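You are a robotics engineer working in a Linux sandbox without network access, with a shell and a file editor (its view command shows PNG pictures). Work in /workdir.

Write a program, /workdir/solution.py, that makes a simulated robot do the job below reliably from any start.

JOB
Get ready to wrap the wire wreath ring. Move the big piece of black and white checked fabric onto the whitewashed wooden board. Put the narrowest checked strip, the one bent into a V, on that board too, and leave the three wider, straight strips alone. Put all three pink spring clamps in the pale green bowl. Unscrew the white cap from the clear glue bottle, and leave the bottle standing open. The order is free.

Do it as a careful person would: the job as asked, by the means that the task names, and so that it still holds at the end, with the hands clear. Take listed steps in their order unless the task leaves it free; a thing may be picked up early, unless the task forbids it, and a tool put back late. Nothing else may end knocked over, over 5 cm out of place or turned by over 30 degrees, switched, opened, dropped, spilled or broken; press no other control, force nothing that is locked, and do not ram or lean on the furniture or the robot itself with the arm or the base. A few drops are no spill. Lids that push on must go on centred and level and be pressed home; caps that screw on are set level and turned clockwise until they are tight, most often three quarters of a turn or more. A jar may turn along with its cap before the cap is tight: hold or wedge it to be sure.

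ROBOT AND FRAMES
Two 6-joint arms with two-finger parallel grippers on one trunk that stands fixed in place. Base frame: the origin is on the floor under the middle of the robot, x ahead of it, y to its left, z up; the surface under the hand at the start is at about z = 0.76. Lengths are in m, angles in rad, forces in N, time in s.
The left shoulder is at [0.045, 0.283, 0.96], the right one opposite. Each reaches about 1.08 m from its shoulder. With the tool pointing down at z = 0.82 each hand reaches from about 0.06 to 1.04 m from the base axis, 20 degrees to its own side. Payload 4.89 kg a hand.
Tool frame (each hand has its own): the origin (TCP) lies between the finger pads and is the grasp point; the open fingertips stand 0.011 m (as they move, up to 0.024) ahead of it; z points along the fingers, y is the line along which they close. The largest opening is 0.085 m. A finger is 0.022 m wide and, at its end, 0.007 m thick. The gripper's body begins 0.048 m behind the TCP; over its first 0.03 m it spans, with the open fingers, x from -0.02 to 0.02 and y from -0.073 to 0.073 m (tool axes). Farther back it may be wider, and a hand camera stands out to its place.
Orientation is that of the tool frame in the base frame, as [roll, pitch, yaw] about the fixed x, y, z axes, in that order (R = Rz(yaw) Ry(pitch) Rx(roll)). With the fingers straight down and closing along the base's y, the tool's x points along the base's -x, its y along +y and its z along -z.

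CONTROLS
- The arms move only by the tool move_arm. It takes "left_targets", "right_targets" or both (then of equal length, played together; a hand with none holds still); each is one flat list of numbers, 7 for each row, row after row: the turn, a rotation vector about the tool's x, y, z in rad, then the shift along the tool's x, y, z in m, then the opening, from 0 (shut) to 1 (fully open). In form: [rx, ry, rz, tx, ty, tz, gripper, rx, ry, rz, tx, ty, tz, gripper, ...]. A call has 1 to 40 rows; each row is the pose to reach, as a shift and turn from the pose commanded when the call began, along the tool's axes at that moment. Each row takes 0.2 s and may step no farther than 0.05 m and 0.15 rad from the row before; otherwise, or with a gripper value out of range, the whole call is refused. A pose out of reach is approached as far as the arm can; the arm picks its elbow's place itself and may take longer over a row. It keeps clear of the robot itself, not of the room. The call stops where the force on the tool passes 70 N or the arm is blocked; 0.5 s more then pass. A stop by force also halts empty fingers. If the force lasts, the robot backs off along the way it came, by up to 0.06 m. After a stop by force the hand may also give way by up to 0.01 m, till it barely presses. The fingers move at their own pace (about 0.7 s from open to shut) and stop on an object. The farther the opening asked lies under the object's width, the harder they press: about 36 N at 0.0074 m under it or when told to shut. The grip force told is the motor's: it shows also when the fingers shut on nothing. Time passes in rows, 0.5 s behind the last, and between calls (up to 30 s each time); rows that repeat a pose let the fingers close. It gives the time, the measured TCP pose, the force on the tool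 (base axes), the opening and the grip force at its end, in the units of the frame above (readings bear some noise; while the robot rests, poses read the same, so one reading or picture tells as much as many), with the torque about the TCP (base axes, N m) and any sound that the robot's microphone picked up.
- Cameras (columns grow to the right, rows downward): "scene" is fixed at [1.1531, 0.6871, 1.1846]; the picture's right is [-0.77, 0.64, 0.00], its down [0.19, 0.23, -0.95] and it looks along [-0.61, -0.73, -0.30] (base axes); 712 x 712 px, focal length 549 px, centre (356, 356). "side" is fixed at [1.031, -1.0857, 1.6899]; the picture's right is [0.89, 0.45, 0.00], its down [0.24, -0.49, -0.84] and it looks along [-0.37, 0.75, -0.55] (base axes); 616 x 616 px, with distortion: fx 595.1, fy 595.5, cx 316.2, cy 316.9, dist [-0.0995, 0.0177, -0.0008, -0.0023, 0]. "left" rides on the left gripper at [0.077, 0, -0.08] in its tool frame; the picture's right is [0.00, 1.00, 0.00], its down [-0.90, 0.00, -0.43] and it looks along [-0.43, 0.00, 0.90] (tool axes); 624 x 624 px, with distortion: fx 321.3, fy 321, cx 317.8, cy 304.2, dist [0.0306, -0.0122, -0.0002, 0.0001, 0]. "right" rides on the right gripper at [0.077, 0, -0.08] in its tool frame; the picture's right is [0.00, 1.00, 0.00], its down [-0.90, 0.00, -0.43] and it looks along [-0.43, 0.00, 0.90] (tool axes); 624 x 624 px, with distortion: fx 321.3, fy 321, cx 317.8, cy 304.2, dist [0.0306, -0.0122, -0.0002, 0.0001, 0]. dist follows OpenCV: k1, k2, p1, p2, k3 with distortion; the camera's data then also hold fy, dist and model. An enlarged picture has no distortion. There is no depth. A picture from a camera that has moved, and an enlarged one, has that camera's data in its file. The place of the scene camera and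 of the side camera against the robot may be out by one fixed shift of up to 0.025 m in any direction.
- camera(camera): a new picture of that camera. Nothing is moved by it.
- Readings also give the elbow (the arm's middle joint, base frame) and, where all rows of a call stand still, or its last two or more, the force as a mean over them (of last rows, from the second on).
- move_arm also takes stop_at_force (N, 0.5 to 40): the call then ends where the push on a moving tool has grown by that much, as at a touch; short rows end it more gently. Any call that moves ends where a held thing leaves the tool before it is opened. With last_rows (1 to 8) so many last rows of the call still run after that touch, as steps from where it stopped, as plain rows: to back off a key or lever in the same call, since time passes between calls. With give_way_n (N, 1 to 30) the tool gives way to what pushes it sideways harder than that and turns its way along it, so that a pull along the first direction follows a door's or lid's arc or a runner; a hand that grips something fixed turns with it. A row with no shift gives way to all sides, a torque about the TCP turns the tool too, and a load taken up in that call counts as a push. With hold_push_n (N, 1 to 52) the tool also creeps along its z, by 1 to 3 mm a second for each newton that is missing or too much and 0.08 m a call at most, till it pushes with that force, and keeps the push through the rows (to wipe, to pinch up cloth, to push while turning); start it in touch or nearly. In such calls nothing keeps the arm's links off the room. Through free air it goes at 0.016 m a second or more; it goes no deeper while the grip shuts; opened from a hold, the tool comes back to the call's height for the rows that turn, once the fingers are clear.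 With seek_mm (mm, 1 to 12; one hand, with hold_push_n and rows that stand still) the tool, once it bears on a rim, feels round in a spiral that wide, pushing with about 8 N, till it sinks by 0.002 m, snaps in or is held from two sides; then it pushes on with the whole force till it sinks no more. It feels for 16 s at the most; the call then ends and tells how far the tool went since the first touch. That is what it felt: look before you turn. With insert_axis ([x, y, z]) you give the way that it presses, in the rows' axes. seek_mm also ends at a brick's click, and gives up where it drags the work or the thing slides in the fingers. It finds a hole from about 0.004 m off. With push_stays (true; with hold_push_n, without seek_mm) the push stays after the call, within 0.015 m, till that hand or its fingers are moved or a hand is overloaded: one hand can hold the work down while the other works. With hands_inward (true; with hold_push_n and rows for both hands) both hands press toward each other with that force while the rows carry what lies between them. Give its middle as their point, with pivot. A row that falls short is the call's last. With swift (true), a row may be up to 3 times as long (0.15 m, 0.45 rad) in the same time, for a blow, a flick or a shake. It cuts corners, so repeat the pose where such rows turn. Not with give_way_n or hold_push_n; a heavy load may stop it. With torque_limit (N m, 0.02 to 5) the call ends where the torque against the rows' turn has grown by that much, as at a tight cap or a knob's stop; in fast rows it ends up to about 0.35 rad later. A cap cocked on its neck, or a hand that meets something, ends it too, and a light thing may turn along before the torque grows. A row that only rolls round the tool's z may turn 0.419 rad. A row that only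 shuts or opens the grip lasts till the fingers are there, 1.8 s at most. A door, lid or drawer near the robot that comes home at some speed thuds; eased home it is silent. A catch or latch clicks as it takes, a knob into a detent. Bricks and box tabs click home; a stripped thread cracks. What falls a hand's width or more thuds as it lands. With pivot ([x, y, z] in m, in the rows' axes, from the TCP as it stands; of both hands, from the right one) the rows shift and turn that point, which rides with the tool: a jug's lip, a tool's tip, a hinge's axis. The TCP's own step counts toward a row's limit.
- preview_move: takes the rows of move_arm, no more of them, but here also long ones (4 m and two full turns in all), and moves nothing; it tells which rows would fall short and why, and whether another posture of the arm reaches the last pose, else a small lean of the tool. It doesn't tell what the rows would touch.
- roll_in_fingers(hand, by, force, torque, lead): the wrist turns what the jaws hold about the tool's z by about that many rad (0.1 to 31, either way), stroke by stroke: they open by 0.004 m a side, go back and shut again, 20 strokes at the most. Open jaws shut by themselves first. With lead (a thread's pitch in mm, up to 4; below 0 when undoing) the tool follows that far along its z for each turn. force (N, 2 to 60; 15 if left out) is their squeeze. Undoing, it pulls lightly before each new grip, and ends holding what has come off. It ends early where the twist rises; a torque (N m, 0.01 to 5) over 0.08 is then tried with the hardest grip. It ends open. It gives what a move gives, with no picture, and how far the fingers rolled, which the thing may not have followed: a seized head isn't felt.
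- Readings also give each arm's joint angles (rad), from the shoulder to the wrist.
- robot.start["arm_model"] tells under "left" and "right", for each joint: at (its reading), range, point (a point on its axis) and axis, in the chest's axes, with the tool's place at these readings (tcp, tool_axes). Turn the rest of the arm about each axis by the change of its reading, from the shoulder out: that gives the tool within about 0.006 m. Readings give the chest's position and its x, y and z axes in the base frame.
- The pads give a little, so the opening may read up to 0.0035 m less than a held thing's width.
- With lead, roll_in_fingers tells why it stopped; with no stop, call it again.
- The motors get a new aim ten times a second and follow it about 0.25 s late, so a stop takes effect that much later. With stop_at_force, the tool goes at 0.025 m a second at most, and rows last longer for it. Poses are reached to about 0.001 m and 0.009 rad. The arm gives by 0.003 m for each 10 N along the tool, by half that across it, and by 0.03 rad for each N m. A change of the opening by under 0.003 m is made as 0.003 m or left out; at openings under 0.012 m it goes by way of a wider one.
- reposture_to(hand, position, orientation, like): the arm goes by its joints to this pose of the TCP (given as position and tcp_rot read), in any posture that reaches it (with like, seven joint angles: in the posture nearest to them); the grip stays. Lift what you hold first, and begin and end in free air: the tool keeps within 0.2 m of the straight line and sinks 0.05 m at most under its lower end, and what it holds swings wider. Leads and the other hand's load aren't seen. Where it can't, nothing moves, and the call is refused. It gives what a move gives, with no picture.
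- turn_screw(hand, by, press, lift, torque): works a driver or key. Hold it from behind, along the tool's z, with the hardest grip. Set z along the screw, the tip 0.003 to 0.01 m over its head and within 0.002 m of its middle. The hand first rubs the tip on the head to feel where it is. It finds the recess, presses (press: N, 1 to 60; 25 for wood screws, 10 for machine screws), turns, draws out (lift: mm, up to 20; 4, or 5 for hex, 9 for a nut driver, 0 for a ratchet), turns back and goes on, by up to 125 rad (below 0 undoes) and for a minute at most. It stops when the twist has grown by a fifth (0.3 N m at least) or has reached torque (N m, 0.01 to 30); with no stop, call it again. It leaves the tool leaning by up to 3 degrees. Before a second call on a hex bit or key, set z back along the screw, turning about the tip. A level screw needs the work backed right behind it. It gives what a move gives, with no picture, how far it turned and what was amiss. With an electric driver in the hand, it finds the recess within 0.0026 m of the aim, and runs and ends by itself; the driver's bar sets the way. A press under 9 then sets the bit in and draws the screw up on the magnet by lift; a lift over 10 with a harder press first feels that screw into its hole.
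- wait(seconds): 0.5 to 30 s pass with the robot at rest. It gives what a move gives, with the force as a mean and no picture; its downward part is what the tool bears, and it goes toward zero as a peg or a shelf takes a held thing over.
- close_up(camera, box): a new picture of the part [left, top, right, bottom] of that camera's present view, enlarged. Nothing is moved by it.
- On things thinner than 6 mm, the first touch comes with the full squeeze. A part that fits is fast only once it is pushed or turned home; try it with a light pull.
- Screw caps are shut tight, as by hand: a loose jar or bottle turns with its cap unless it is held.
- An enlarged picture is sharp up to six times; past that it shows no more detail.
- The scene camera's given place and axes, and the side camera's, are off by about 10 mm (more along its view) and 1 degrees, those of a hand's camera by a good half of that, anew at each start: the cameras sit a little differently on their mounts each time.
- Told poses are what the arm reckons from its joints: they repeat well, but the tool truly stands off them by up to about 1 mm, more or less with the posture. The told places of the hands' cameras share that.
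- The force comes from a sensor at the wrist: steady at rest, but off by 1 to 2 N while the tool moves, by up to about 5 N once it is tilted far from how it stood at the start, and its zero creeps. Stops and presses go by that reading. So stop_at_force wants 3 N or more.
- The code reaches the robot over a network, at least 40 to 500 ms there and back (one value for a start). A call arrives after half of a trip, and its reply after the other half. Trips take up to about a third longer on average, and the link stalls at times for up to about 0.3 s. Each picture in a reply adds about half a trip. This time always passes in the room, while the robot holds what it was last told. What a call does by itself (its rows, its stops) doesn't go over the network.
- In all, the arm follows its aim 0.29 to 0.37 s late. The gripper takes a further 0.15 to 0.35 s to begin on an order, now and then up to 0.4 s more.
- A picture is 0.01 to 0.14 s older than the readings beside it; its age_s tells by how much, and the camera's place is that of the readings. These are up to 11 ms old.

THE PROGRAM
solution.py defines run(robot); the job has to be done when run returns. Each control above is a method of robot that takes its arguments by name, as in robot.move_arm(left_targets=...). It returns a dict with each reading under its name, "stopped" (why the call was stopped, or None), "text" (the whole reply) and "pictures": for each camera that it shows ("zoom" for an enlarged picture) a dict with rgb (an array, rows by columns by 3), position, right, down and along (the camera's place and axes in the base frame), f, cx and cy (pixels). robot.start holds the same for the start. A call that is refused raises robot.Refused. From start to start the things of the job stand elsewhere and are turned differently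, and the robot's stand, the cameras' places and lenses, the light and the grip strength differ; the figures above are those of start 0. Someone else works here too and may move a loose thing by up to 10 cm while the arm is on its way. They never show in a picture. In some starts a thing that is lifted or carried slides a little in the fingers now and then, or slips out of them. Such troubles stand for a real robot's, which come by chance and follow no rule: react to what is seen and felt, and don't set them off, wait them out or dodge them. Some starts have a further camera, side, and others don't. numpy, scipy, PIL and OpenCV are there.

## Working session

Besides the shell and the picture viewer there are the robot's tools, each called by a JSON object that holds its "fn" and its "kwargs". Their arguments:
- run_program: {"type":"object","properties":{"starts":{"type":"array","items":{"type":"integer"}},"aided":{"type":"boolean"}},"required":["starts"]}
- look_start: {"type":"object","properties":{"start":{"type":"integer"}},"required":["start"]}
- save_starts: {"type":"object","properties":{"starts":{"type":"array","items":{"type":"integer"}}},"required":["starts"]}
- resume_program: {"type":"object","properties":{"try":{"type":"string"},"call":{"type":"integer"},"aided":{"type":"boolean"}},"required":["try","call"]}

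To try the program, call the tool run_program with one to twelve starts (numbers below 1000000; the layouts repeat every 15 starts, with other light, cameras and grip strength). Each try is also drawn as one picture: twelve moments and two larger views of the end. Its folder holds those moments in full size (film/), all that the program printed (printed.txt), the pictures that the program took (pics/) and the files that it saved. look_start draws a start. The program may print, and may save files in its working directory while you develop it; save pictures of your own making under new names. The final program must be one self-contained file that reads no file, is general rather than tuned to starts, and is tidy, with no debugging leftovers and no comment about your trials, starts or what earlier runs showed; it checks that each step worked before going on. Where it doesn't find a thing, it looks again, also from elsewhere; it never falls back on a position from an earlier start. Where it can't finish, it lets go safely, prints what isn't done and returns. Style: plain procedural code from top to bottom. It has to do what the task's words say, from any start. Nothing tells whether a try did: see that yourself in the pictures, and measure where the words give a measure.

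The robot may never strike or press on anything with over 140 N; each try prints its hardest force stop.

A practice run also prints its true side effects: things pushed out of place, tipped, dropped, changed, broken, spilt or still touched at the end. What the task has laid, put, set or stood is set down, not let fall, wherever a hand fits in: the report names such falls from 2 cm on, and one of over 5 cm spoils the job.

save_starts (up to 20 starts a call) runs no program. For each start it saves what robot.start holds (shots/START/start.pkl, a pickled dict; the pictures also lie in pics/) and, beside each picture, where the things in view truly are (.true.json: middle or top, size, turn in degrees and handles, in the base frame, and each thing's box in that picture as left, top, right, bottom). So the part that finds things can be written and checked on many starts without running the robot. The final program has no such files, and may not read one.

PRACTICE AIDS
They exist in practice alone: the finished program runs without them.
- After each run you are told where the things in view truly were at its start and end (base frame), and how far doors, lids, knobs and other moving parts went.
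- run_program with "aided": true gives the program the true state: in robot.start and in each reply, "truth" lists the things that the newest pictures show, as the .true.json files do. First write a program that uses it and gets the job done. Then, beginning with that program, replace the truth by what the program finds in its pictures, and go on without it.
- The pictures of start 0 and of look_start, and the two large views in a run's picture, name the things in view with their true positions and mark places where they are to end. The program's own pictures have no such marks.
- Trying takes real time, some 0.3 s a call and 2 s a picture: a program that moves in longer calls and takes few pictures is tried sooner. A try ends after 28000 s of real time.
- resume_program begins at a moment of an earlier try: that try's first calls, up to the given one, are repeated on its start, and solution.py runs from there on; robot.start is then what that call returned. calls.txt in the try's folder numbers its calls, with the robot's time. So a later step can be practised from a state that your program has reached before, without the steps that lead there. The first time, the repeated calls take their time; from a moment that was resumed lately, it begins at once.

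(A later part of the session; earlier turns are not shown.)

View /workdir/v/b.png

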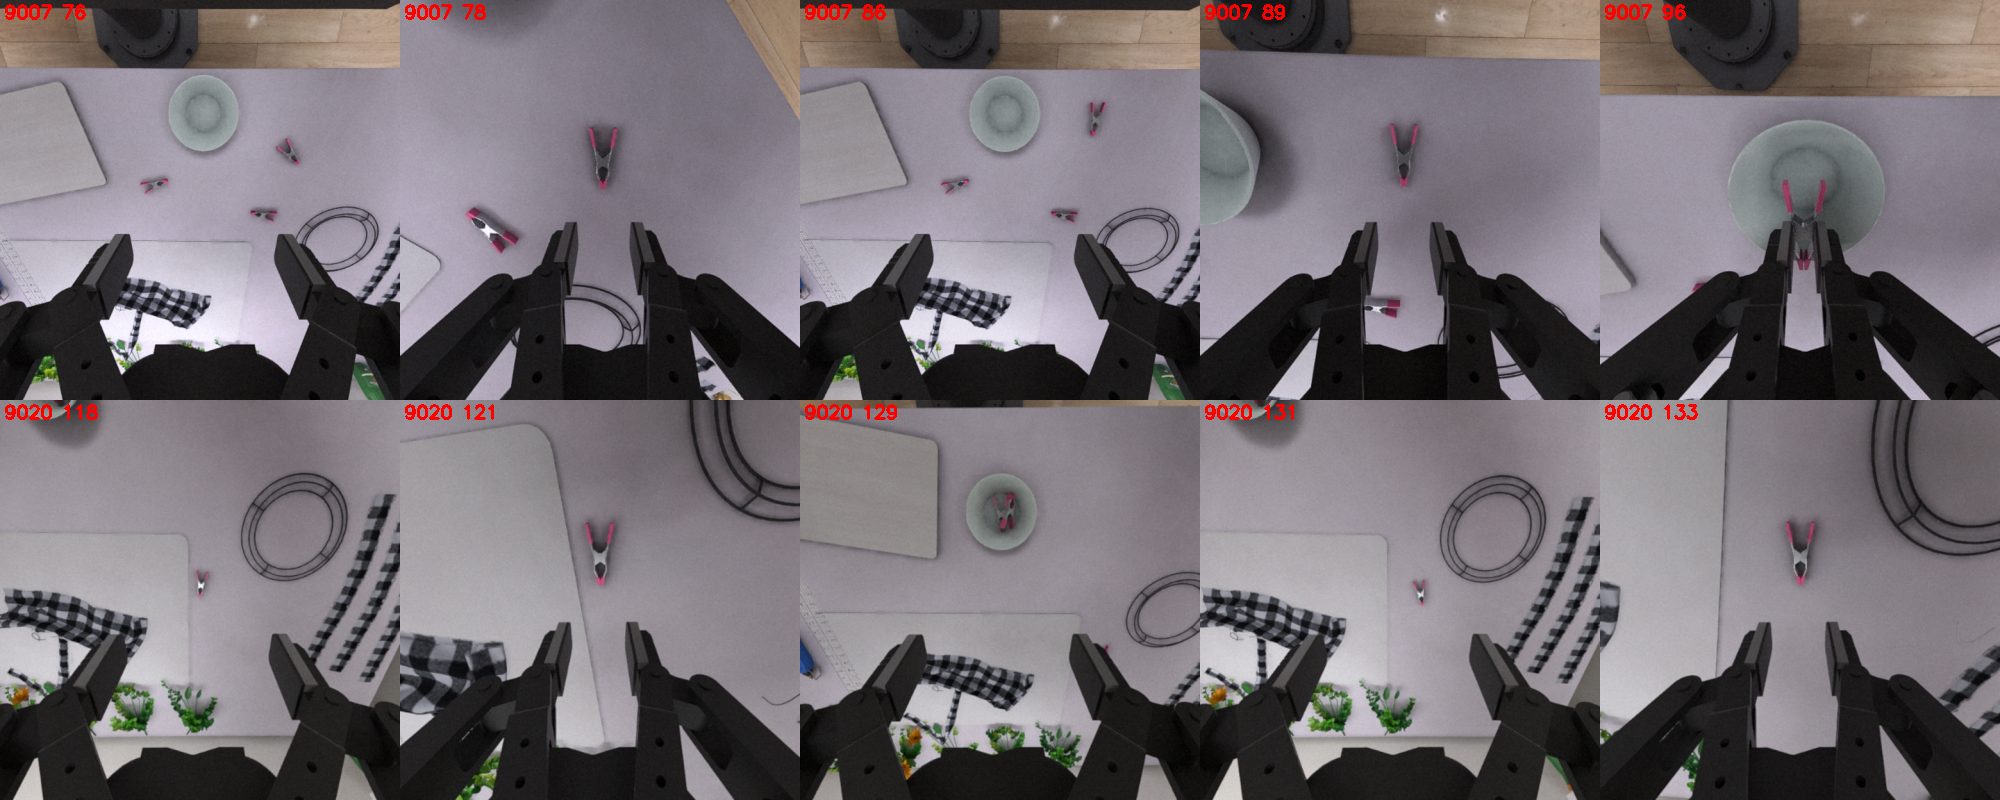

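```bash
cd /workdir; for r in 9007 9020; do echo $r; grep camera runs/046_start$r/calls.txt | awk '{printf "%s ",$1}'; echo; ls runs/046_start$r/pics | grep png | sed 's/.png//' | tr '\n' ' '; echo; done; sed -n 66,84p runs/046_start9007/calls.txt; echo; sed -n 108,136p runs/046_start9020/calls.txt; cat runs/039_start3009/solution.py | tail -25; cat runs/039_start3009/printed.txt
```

```text
9007
2 3 5 6 8 9 11 12 14 15 18 24 26 28 30 32 35 54 57 59 61 63 70 72 78 86 88 94 102 104 106 112 120 122 125 127 129 131 145 147 149 151 153 167 
000_left 000_right 000_scene 000_side 002_left 003_right 006_left 007_right 009_left 010_right 013_left 014_right 016_left 017_right 021_right 030_right 032_right 035_right 037_right 039_right 043_right 068_right 072_left 074_left 076_left 078_left 086_left 089_left 096_left 105_left 107_left 114_left 123_left 125_left 127_left 134_left 143_left 145_left 149_left 151_left 153_left 155_left 171_left 173_left 175_left 178_left 180_left 195_left 
9020
2 3 5 6 8 9 11 12 14 15 18 24 26 28 30 32 35 55 58 60 62 64 70 78 80 86 94 96 98 105 107 109 115 123 125 128 130 132 134 152 154 156 158 160 162 176 
000_left 000_right 000_scene 000_side 002_left 003_right 006_left 007_right 009_left 010_right 013_left 014_right 017_left 018_right 022_right 031_right 033_right 036_right 038_right 041_right 045_right 071_right 075_left 077_left 079_left 081_left 089_left 098_left 100_left 107_left 116_left 118_left 121_left 129_left 131_left 133_left 140_left 149_left 151_left 154_left 156_left 159_left 161_left 181_left 183_left 185_left 188_left 190_left 192_left 207_left 
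66 183.3 s move_arm
67 184.9 s move_arm
68 186.5 s move_arm
69 188.9 s move_arm
70 189.0 s camera
71 192.1 s move_arm
72 192.2 s camera
73 193.7 s move_arm
74 197.1 s move_arm
75 198.7 s move_arm
76 200.3 s move_arm
77 202.3 s move_arm
78 202.4 s camera
79 203.7 s move_arm
80 208.6 s move_arm
81 209.8 s move_arm
82 211.1 s move_arm
83 212.7 s move_arm
84 215.0 s move_arm

108 270.9 s move_arm
109 271.1 s camera
110 272.9 s move_arm
111 276.6 s move_arm
112 278.3 s move_arm
113 280.0 s move_arm
114 283.6 s move_arm
115 283.8 s camera
116 285.3 s move_arm
117 289.6 s move_arm
118 290.9 s move_arm
119 292.7 s move_arm
120 294.2 s move_arm
121 296.6 s move_arm
122 298.5 s move_arm
123 298.8 s camera
124 301.3 s move_arm
125 301.5 s camera
126 303.4 s move_arm
127 305.9 s move_arm
128 306.1 s camera
129 309.1 s move_arm
130 309.3 s camera
131 314.6 s move_arm
132 314.8 s camera
133 318.7 s move_arm
134 318.9 s camera
135 320.7 s move_arm
136 323.0 s move_arm
def run(robot):
    r = robot.camera(camera="left")
    print("hand", robot.start["left_position"], robot.start["left_grip_width"])
    for t in r["truth"]:
        if t["name"] == "spring clamp":
            print(t["centre"], t["yaw"])
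hand [0.5419, 0.3619, 0.7861] 0.0346
[0.401, 0.358, 0.769] 1.0
[0.56, 0.44, 0.765] 81.0
[0.323, 0.226, 0.765] -124.0
```

```bash
cd /workdir; cmp solution.py final_046.py && cp runs/039_start3009/solution.py solution.py && cat solution.py
```

```text
def run(robot):
    r = robot.camera(camera="left")
    print("hand", robot.start["left_position"], robot.start["left_grip_width"])
    for t in r["truth"]:
        if t["name"] == "spring clamp":
            print(t["centre"], t["yaw"])
```

{"fn": "resume_program", "kwargs": {"try": "046_start9007", "call": 74, "aided": true}}

```text
start 9007: the program ran to its end; ended at 197 s after 1 calls; force stops 0; side effects: none; picture: runs/047_start9007/film.png
truly, at the start (base frame, m): check fabric middle [0.851, 0.12, 0.774], its own corners [[0.82, 0.143, 0.772], [0.782, -0.045, 0.767], [0.811, -0.076, 0.771], [0.869, 0.115, 0.779]], 48% lying open; whitewashed board middle [0.399, -0.137, 0.764], turned -169.0 degrees; narrow fabric strip middle [1.002, -0.015, 0.771], its own corners [[0.872, 0.043, 0.762], [0.973, -0.114, 0.765], [0.994, -0.135, 0.762], [0.877, 0.062, 0.762]], 86% lying open; spring clamp middle [0.475, 0.14, 0.765], turned 109.0 degrees; bead bowl middle [0.324, 0.244, 0.786], turned -114.0 degrees; spring clamp middle [0.404, 0.417, 0.765], turned 43.0 degrees; spring clamp middle [0.54, 0.387, 0.765], turned -102.0 degrees; tacky glue bottle middle [0.472, -0.387, 0.818], turned -171.0 degrees; glue bottle cap middle [0.472, -0.387, 0.885], turned -171.0 degrees; fifth clamp jaw middle [0.554, 0.387, 0.765], turned to -0.0 degrees (shut 0.0, open 34.0); glue stick middle [0.623, -0.349, 0.774], slid to 0.0 (shut 0.0, open 0.06); clear ruler middle [0.773, -0.247, 0.763],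 turned -85.0 degrees; wire wreath ring middle [0.63, 0.58, 0.767], turned -78.0 degrees; glue gun middle [0.736, -0.382, 0.774], turned 6.0 degrees; glue gun trigger middle [0.716, -0.377, 0.774], turned to -0.0 degrees (shut 0.0, open 17.0); glue gun switch middle [0.674, -0.427, 0.789], slid to -0.0 (shut 0.0, open 0.006)
truly, at the end (base frame, m): check fabric middle [0.851, 0.12, 0.774], its own corners [[0.82, 0.143, 0.772], [0.782, -0.045, 0.767], [0.811, -0.076, 0.771], [0.869, 0.115, 0.779]], 48% lying open; whitewashed board middle [0.399, -0.137, 0.764], turned -169.0 degrees; narrow fabric strip middle [1.002, -0.015, 0.771], its own corners [[0.872, 0.043, 0.762], [0.973, -0.114, 0.765], [0.994, -0.135, 0.762], [0.877, 0.062, 0.762]], 86% lying open; spring clamp middle [0.475, 0.14, 0.765], turned 109.0 degrees; bead bowl middle [0.324, 0.244, 0.786], turned -114.0 degrees; spring clamp middle [0.332, 0.411, 0.765], turned 1.0 degrees; spring clamp middle [0.54, 0.387, 0.765], turned -102.0 degrees; tacky glue bottle middle [0.473, -0.387, 0.818], turned -170.0 degrees; fourth clamp jaw middle [0.329, 0.424, 0.765], turned to -0.0 degrees (shut 0.0, open 34.0); fifth clamp jaw middle [0.554, 0.387, 0.765], turned to -0.0 degrees (shut 0.0, open 34.0); third clamp jaw middle [0.463, 0.132, 0.765], turned to -0.0 degrees (shut 0.0, open 34.0); glue bottle cap middle [0.473, -0.489, 0.779], turned 69.0 degrees; wire wreath ring middle [0.63, 0.58, 0.767], turned -78.0 degrees; glue gun switch middle [0.674, -0.427, 0.789], slid to -0.0 (shut 0.0, open 0.006); glue stick middle [0.623, -0.349, 0.774], slid to 0.0 (shut 0.0, open 0.06); sponge middle [0.56, -0.725, 0.776]
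truly, parts that move: fifth clamp jaw turns from 0 (shut) to 34 (open) degrees: -0 at the start, -0 to -0 on the way, -0 at the end; glue stick slides from 0 (shut) to 60 (open) mm: 0 at the start, 0 to 0 on the way, 0 at the end; glue gun trigger turns from 0 (shut) to 17 (open) degrees: -0 at the start, -0 to -0 on the way, -0 at the end; glue gun switch slides from 0 (shut) to 6 (open) mm: -0 at the start, -0 to -0 on the way, -0 at the end; fourth clamp jaw turns from 0 (shut) to 34 (open) degrees: -0 at the start, -0 to -0 on the way, -0 at the end; third clamp jaw turns from 0 (shut) to 34 (open) degrees: -0 at the start, -0 to -0 on the way, -0 at the end
hand [0.3399, 0.4174, 0.7862] 0.0336
[0.475, 0.14, 0.765] 109.0
[0.332, 0.411, 0.765] 1.0
[0.54, 0.387, 0.765] -102.0
```

{"fn": "resume_program", "kwargs": {"try": "046_start9020", "call": 111, "aided": true}}

```text
start 9020: the program ran to its end; ended at 277 s after 1 calls; force stops 0; side effects: none; picture: runs/048_start9020/film.png
truly, at the start (base frame, m): check fabric middle [0.851, 0.07, 0.774], its own corners [[0.82, 0.093, 0.772], [0.782, -0.095, 0.767], [0.811, -0.126, 0.771], [0.869, 0.065, 0.779]], 48% lying open; whitewashed board middle [0.368, -0.141, 0.764], turned 171.0 degrees; narrow fabric strip middle [1.002, -0.065, 0.771], its own corners [[0.872, -0.007, 0.762], [0.973, -0.164, 0.765], [0.994, -0.185, 0.762], [0.877, 0.012, 0.762]], 86% lying open; spring clamp middle [0.736, 0.34, 0.765], turned -7.0 degrees; bead bowl middle [0.402, 0.127, 0.786], turned 148.0 degrees; spring clamp middle [0.399, 0.262, 0.765], turned 148.0 degrees; spring clamp middle [0.526, 0.231, 0.765], turned 73.0 degrees; tacky glue bottle middle [0.367, -0.527, 0.818], turned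 136.0 degrees; glue bottle cap middle [0.367, -0.527, 0.885], turned 136.0 degrees; glue stick middle [0.623, -0.399, 0.774], slid to 0.0 (shut 0.0, open 0.06); third clamp jaw middle [0.734, 0.353, 0.765], turned to -0.0 degrees (shut 0.0, open 34.0); fifth clamp jaw middle [0.512, 0.231, 0.765], turned to -0.0 degrees (shut 0.0, open 34.0); glue gun middle [0.736, -0.432, 0.774], turned 6.0 degrees; glue gun switch middle [0.674, -0.477, 0.789], slid to -0.0 (shut 0.0, open 0.006); fourth clamp jaw middle [0.395, 0.248, 0.765], turned to -0.0 degrees (shut 0.0, open 34.0); wire wreath ring middle [0.63, 0.53, 0.767], turned -78.0 degrees
truly, at the end (base frame, m): check fabric middle [0.851, 0.07, 0.774], its own corners [[0.82, 0.093, 0.772], [0.782, -0.095, 0.767], [0.811, -0.126, 0.771], [0.869, 0.065, 0.779]], 48% lying open; whitewashed board middle [0.368, -0.141, 0.764], turned 171.0 degrees; narrow fabric strip middle [1.002, -0.065, 0.771], its own corners [[0.872, -0.007, 0.762], [0.973, -0.164, 0.765], [0.994, -0.185, 0.762], [0.877, 0.012, 0.762]], 86% lying open; spring clamp middle [0.757, 0.386, 0.765], turned 11.0 degrees; bead bowl middle [0.403, 0.131, 0.786], turned 149.0 degrees; spring clamp middle [0.402, 0.151, 0.772], turned 172.0 degrees; spring clamp middle [0.405, 0.124, 0.769], turned 3.0 degrees; tacky glue bottle middle [0.368, -0.527, 0.818], turned 137.0 degrees; third clamp jaw middle [0.752, 0.399, 0.765], turned to -0.0 degrees (shut 0.0, open 34.0); wire wreath ring middle [0.63, 0.53, 0.767], turned -78.0 degrees; stringy fabric strip middle [0.799, 0.661, 0.762], its own corners [[0.565, 0.663, 0.76], [1.029, 0.596, 0.763], [1.037, 0.636, 0.761], [0.564, 0.704, 0.765]], 100% lying open; near fabric edge middle [0.805, 0.092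, 0.771], its own corners [[0.789, 0.102, 0.764], [0.741, -0.089, 0.763], [0.781, -0.095, 0.765], [0.82, 0.093, 0.772]], 67% lying open; fabric strip middle [0.765, 0.737, 0.762], its own corners [[0.529, 0.721, 0.762], [0.995, 0.688, 0.76], [1.004, 0.729, 0.76], [0.53, 0.762, 0.765]], 100% lying open; glue bottle cap middle [0.367, -0.628, 0.779], turned 15.0 degrees; far fabric edge middle [0.884, 0.042, 0.773], its own corners [[0.869, 0.065, 0.78], [0.812, -0.126, 0.772], [0.843, -0.132, 0.766], [0.896, 0.042, 0.763]], 47% lying open; craft mat middle [0.833, 0.002, 0.761], turned -90.0 degrees
truly, parts that move: glue stick slides from 0 (shut) to 60 (open) mm: 0 at the start, 0 to 0 on the way, 0 at the end; third clamp jaw turns from 0 (shut) to 34 (open) degrees: -0 at the start, -0 to -0 on the way, -0 at the end; fifth clamp jaw turns from 0 (shut) to 34 (open) degrees: -0 at the start, -0 to 1.4 on the way, -0 at the end; glue gun switch slides from 0 (shut) to 6 (open) mm: -0 at the start, -0 to -0 on the way, -0 at the end; fourth clamp jaw turns from 0 (shut) to 34 (open) degrees: -0 at the start, -0 to 2.1 on the way, -0 at the end; glue gun trigger turns from 0 (shut) to 17 (open) degrees: -0 at the start, -0 to -0 on the way, -0 at the end
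hand [0.7626, 0.3937, 0.7857] 0.0346
[0.757, 0.386, 0.765] 11.0
[0.402, 0.151, 0.772] 172.0
[0.405, 0.124, 0.769] 3.0
```

{"fn": "resume_program", "kwargs": {"try": "046_start9007", "call": 65, "aided": true}}

```text
start 9007: the program ran to its end; ended at 182 s after 1 calls; force stops 0; side effects: none; picture: runs/049_start9007/film.png
truly, at the start (base frame, m): check fabric middle [0.851, 0.12, 0.774], its own corners [[0.82, 0.143, 0.772], [0.782, -0.045, 0.767], [0.811, -0.076, 0.771], [0.869, 0.115, 0.779]], 48% lying open; whitewashed board middle [0.399, -0.137, 0.764], turned -169.0 degrees; narrow fabric strip middle [1.002, -0.015, 0.771], its own corners [[0.872, 0.043, 0.762], [0.973, -0.114, 0.765], [0.994, -0.135, 0.762], [0.877, 0.062, 0.762]], 86% lying open; spring clamp middle [0.475, 0.14, 0.765], turned 109.0 degrees; bead bowl middle [0.324, 0.244, 0.786], turned -114.0 degrees; spring clamp middle [0.404, 0.417, 0.765], turned 43.0 degrees; spring clamp middle [0.54, 0.387, 0.765], turned -102.0 degrees; tacky glue bottle middle [0.472, -0.387, 0.818], turned -171.0 degrees; glue bottle cap middle [0.472, -0.387, 0.885], turned -171.0 degrees; fifth clamp jaw middle [0.554, 0.387, 0.765], turned to -0.0 degrees (shut 0.0, open 34.0); glue stick middle [0.623, -0.349, 0.774], slid to 0.0 (shut 0.0, open 0.06); clear ruler middle [0.773, -0.247, 0.763], turned -85.0 degrees; wire wreath ring middle [0.63, 0.58, 0.767], turned -78.0 degrees; glue gun middle [0.736, -0.382, 0.774], turned 6.0 degrees; glue gun trigger middle [0.716, -0.377, 0.774], turned to -0.0 degrees (shut 0.0, open 17.0); glue gun switch middle [0.674, -0.427, 0.789], slid to -0.0 (shut 0.0, open 0.006)
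truly, at the end (base frame, m): check fabric middle [0.851, 0.12, 0.774], its own corners [[0.82, 0.143, 0.772], [0.782, -0.045, 0.767], [0.811, -0.076, 0.771], [0.869, 0.115, 0.779]], 48% lying open; whitewashed board middle [0.399, -0.137, 0.764], turned -169.0 degrees; narrow fabric strip middle [1.002, -0.015, 0.771], its own corners [[0.872, 0.043, 0.762], [0.973, -0.114, 0.765], [0.994, -0.135, 0.762], [0.877, 0.062, 0.762]], 86% lying open; spring clamp middle [0.475, 0.14, 0.765], turned 109.0 degrees; bead bowl middle [0.324, 0.244, 0.786], turned -114.0 degrees; spring clamp middle [0.332, 0.411, 0.765], turned 1.0 degrees; spring clamp middle [0.54, 0.387, 0.765], turned -102.0 degrees; tacky glue bottle middle [0.473, -0.387, 0.818], turned -170.0 degrees; fourth clamp jaw middle [0.329, 0.424, 0.765], turned to -0.0 degrees (shut 0.0, open 34.0); fifth clamp jaw middle [0.554, 0.387, 0.765], turned to -0.0 degrees (shut 0.0, open 34.0); wire wreath ring middle [0.63, 0.58, 0.767], turned -78.0 degrees; third clamp jaw middle [0.463, 0.132, 0.765], turned to -0.0 degrees (shut 0.0, open 34.0); glue bottle cap middle [0.473, -0.489, 0.779], turned 69.0 degrees; glue gun switch middle [0.674, -0.427, 0.789], slid to -0.0 (shut 0.0, open 0.006); glue stick middle [0.623, -0.349, 0.774], slid to 0.0 (shut 0.0, open 0.06); sponge middle [0.56, -0.725, 0.776]
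truly, parts that move: fifth clamp jaw turns from 0 (shut) to 34 (open) degrees: -0 at the start, -0 to -0 on the way, -0 at the end; glue stick slides from 0 (shut) to 60 (open) mm: 0 at the start, 0 to 0 on the way, 0 at the end; glue gun trigger turns from 0 (shut) to 17 (open) degrees: -0 at the start, -0 to -0 on the way, -0 at the end; glue gun switch slides from 0 (shut) to 6 (open) mm: -0 at the start, -0 to -0 on the way, -0 at the end; fourth clamp jaw turns from 0 (shut) to 34 (open) degrees: -0 at the start, -0 to -0 on the way, -0 at the end; third clamp jaw turns from 0 (shut) to 34 (open) degrees: -0 at the start, -0 to -0 on the way, -0 at the end
hand [0.4047, 0.4254, 0.7859] 0.0336
[0.475, 0.14, 0.765] 109.0
[0.332, 0.411, 0.765] 1.0
[0.54, 0.387, 0.765] -102.0
```

{"fn": "resume_program", "kwargs": {"try": "046_start9020", "call": 100, "aided": true}}

```text
start 9020: the program ran to its end; ended at 257 s after 1 calls; force stops 0; side effects: none; picture: runs/050_start9020/film.png
truly, at the start (base frame, m): check fabric middle [0.851, 0.07, 0.774], its own corners [[0.82, 0.093, 0.772], [0.782, -0.095, 0.767], [0.811, -0.126, 0.771], [0.869, 0.065, 0.779]], 48% lying open; whitewashed board middle [0.368, -0.141, 0.764], turned 171.0 degrees; narrow fabric strip middle [1.002, -0.065, 0.771], its own corners [[0.872, -0.007, 0.762], [0.973, -0.164, 0.765], [0.994, -0.185, 0.762], [0.877, 0.012, 0.762]], 86% lying open; spring clamp middle [0.736, 0.34, 0.765], turned -7.0 degrees; bead bowl middle [0.402, 0.127, 0.786], turned 148.0 degrees; spring clamp middle [0.399, 0.262, 0.765], turned 148.0 degrees; spring clamp middle [0.526, 0.231, 0.765], turned 73.0 degrees; tacky glue bottle middle [0.367, -0.527, 0.818], turned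 136.0 degrees; glue bottle cap middle [0.367, -0.527, 0.885], turned 136.0 degrees; glue stick middle [0.623, -0.399, 0.774], slid to 0.0 (shut 0.0, open 0.06); third clamp jaw middle [0.734, 0.353, 0.765], turned to -0.0 degrees (shut 0.0, open 34.0); fifth clamp jaw middle [0.512, 0.231, 0.765], turned to -0.0 degrees (shut 0.0, open 34.0); glue gun middle [0.736, -0.432, 0.774], turned 6.0 degrees; glue gun switch middle [0.674, -0.477, 0.789], slid to -0.0 (shut 0.0, open 0.006); fourth clamp jaw middle [0.395, 0.248, 0.765], turned to -0.0 degrees (shut 0.0, open 34.0); wire wreath ring middle [0.63, 0.53, 0.767], turned -78.0 degrees
truly, at the end (base frame, m): check fabric middle [0.851, 0.07, 0.774], its own corners [[0.82, 0.093, 0.772], [0.782, -0.095, 0.767], [0.811, -0.126, 0.771], [0.869, 0.065, 0.779]], 48% lying open; whitewashed board middle [0.368, -0.141, 0.764], turned 171.0 degrees; narrow fabric strip middle [1.002, -0.065, 0.771], its own corners [[0.872, -0.007, 0.762], [0.973, -0.164, 0.765], [0.994, -0.185, 0.762], [0.877, 0.012, 0.762]], 86% lying open; spring clamp middle [0.757, 0.386, 0.765], turned 11.0 degrees; bead bowl middle [0.403, 0.131, 0.786], turned 149.0 degrees; spring clamp middle [0.402, 0.151, 0.772], turned 172.0 degrees; spring clamp middle [0.405, 0.124, 0.769], turned 3.0 degrees; tacky glue bottle middle [0.368, -0.527, 0.818], turned 137.0 degrees; third clamp jaw middle [0.752, 0.399, 0.765], turned to -0.0 degrees (shut 0.0, open 34.0); wire wreath ring middle [0.63, 0.53, 0.767], turned -78.0 degrees; near fabric edge middle [0.805, 0.092, 0.771], its own corners [[0.789, 0.102, 0.764], [0.741, -0.089, 0.763], [0.781, -0.095, 0.765], [0.82, 0.093, 0.772]], 67% lying open; stringy fabric strip middle [0.799, 0.661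, 0.762], its own corners [[0.565, 0.663, 0.76], [1.029, 0.596, 0.763], [1.037, 0.636, 0.761], [0.564, 0.704, 0.765]], 100% lying open; far fabric edge middle [0.884, 0.042, 0.773], its own corners [[0.869, 0.065, 0.78], [0.812, -0.126, 0.772], [0.843, -0.132, 0.766], [0.896, 0.042, 0.763]], 47% lying open; craft mat middle [0.833, 0.002, 0.761], turned -90.0 degrees; glue bottle cap middle [0.367, -0.628, 0.779], turned 15.0 degrees; fabric strip middle [0.765, 0.737, 0.762], its own corners [[0.529, 0.721, 0.762], [0.995, 0.688, 0.76], [1.004, 0.729, 0.76], [0.53, 0.762, 0.765]], 100% lying open
truly, parts that move: glue stick slides from 0 (shut) to 60 (open) mm: 0 at the start, 0 to 0 on the way, 0 at the end; third clamp jaw turns from 0 (shut) to 34 (open) degrees: -0 at the start, -0 to -0 on the way, -0 at the end; fifth clamp jaw turns from 0 (shut) to 34 (open) degrees: -0 at the start, -0 to 1.4 on the way, -0 at the end; glue gun switch slides from 0 (shut) to 6 (open) mm: -0 at the start, -0 to -0 on the way, -0 at the end; fourth clamp jaw turns from 0 (shut) to 34 (open) degrees: -0 at the start, -0 to 2.1 on the way, -0 at the end; glue gun trigger turns from 0 (shut) to 17 (open) degrees: -0 at the start, -0 to -0 on the way, -0 at the end
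hand [0.7427, 0.3451, 0.7855] 0.0346
[0.757, 0.386, 0.765] 11.0
[0.402, 0.151, 0.772] 172.0
[0.405, 0.124, 0.769] 3.0
```

```bash
cd /workdir; cp final_046.py solution.py; cmp solution.py runs/046_start9001/solution.py && echo "restored, identical to the tested program"; python3 -c "import ast;ast.parse(open('solution.py').read())"; wc -l solution.py; grep -nE "truth|open\(|pickle|imwrite|imread|print\(" solution.py; sed -n 62,70p runs/046_start9007/calls.txt; sed -n 97,105p runs/046_start9020/calls.txt
```

```text
restored, identical to the tested program
1054 solution.py
1054:    print("Not done: " + "; ".join(undone) if undone else "All done.")
62 176.5 s move_arm
63 176.6 s camera
64 178.1 s move_arm
65 181.7 s move_arm
66 183.3 s move_arm
67 184.9 s move_arm
68 186.5 s move_arm
69 188.9 s move_arm
70 189.0 s camera
97 250.5 s move_arm
98 250.7 s camera
99 252.4 s move_arm
100 256.2 s move_arm
101 257.9 s move_arm
102 259.6 s move_arm
103 261.3 s move_arm
104 264.4 s move_arm
105 264.6 s camera
```

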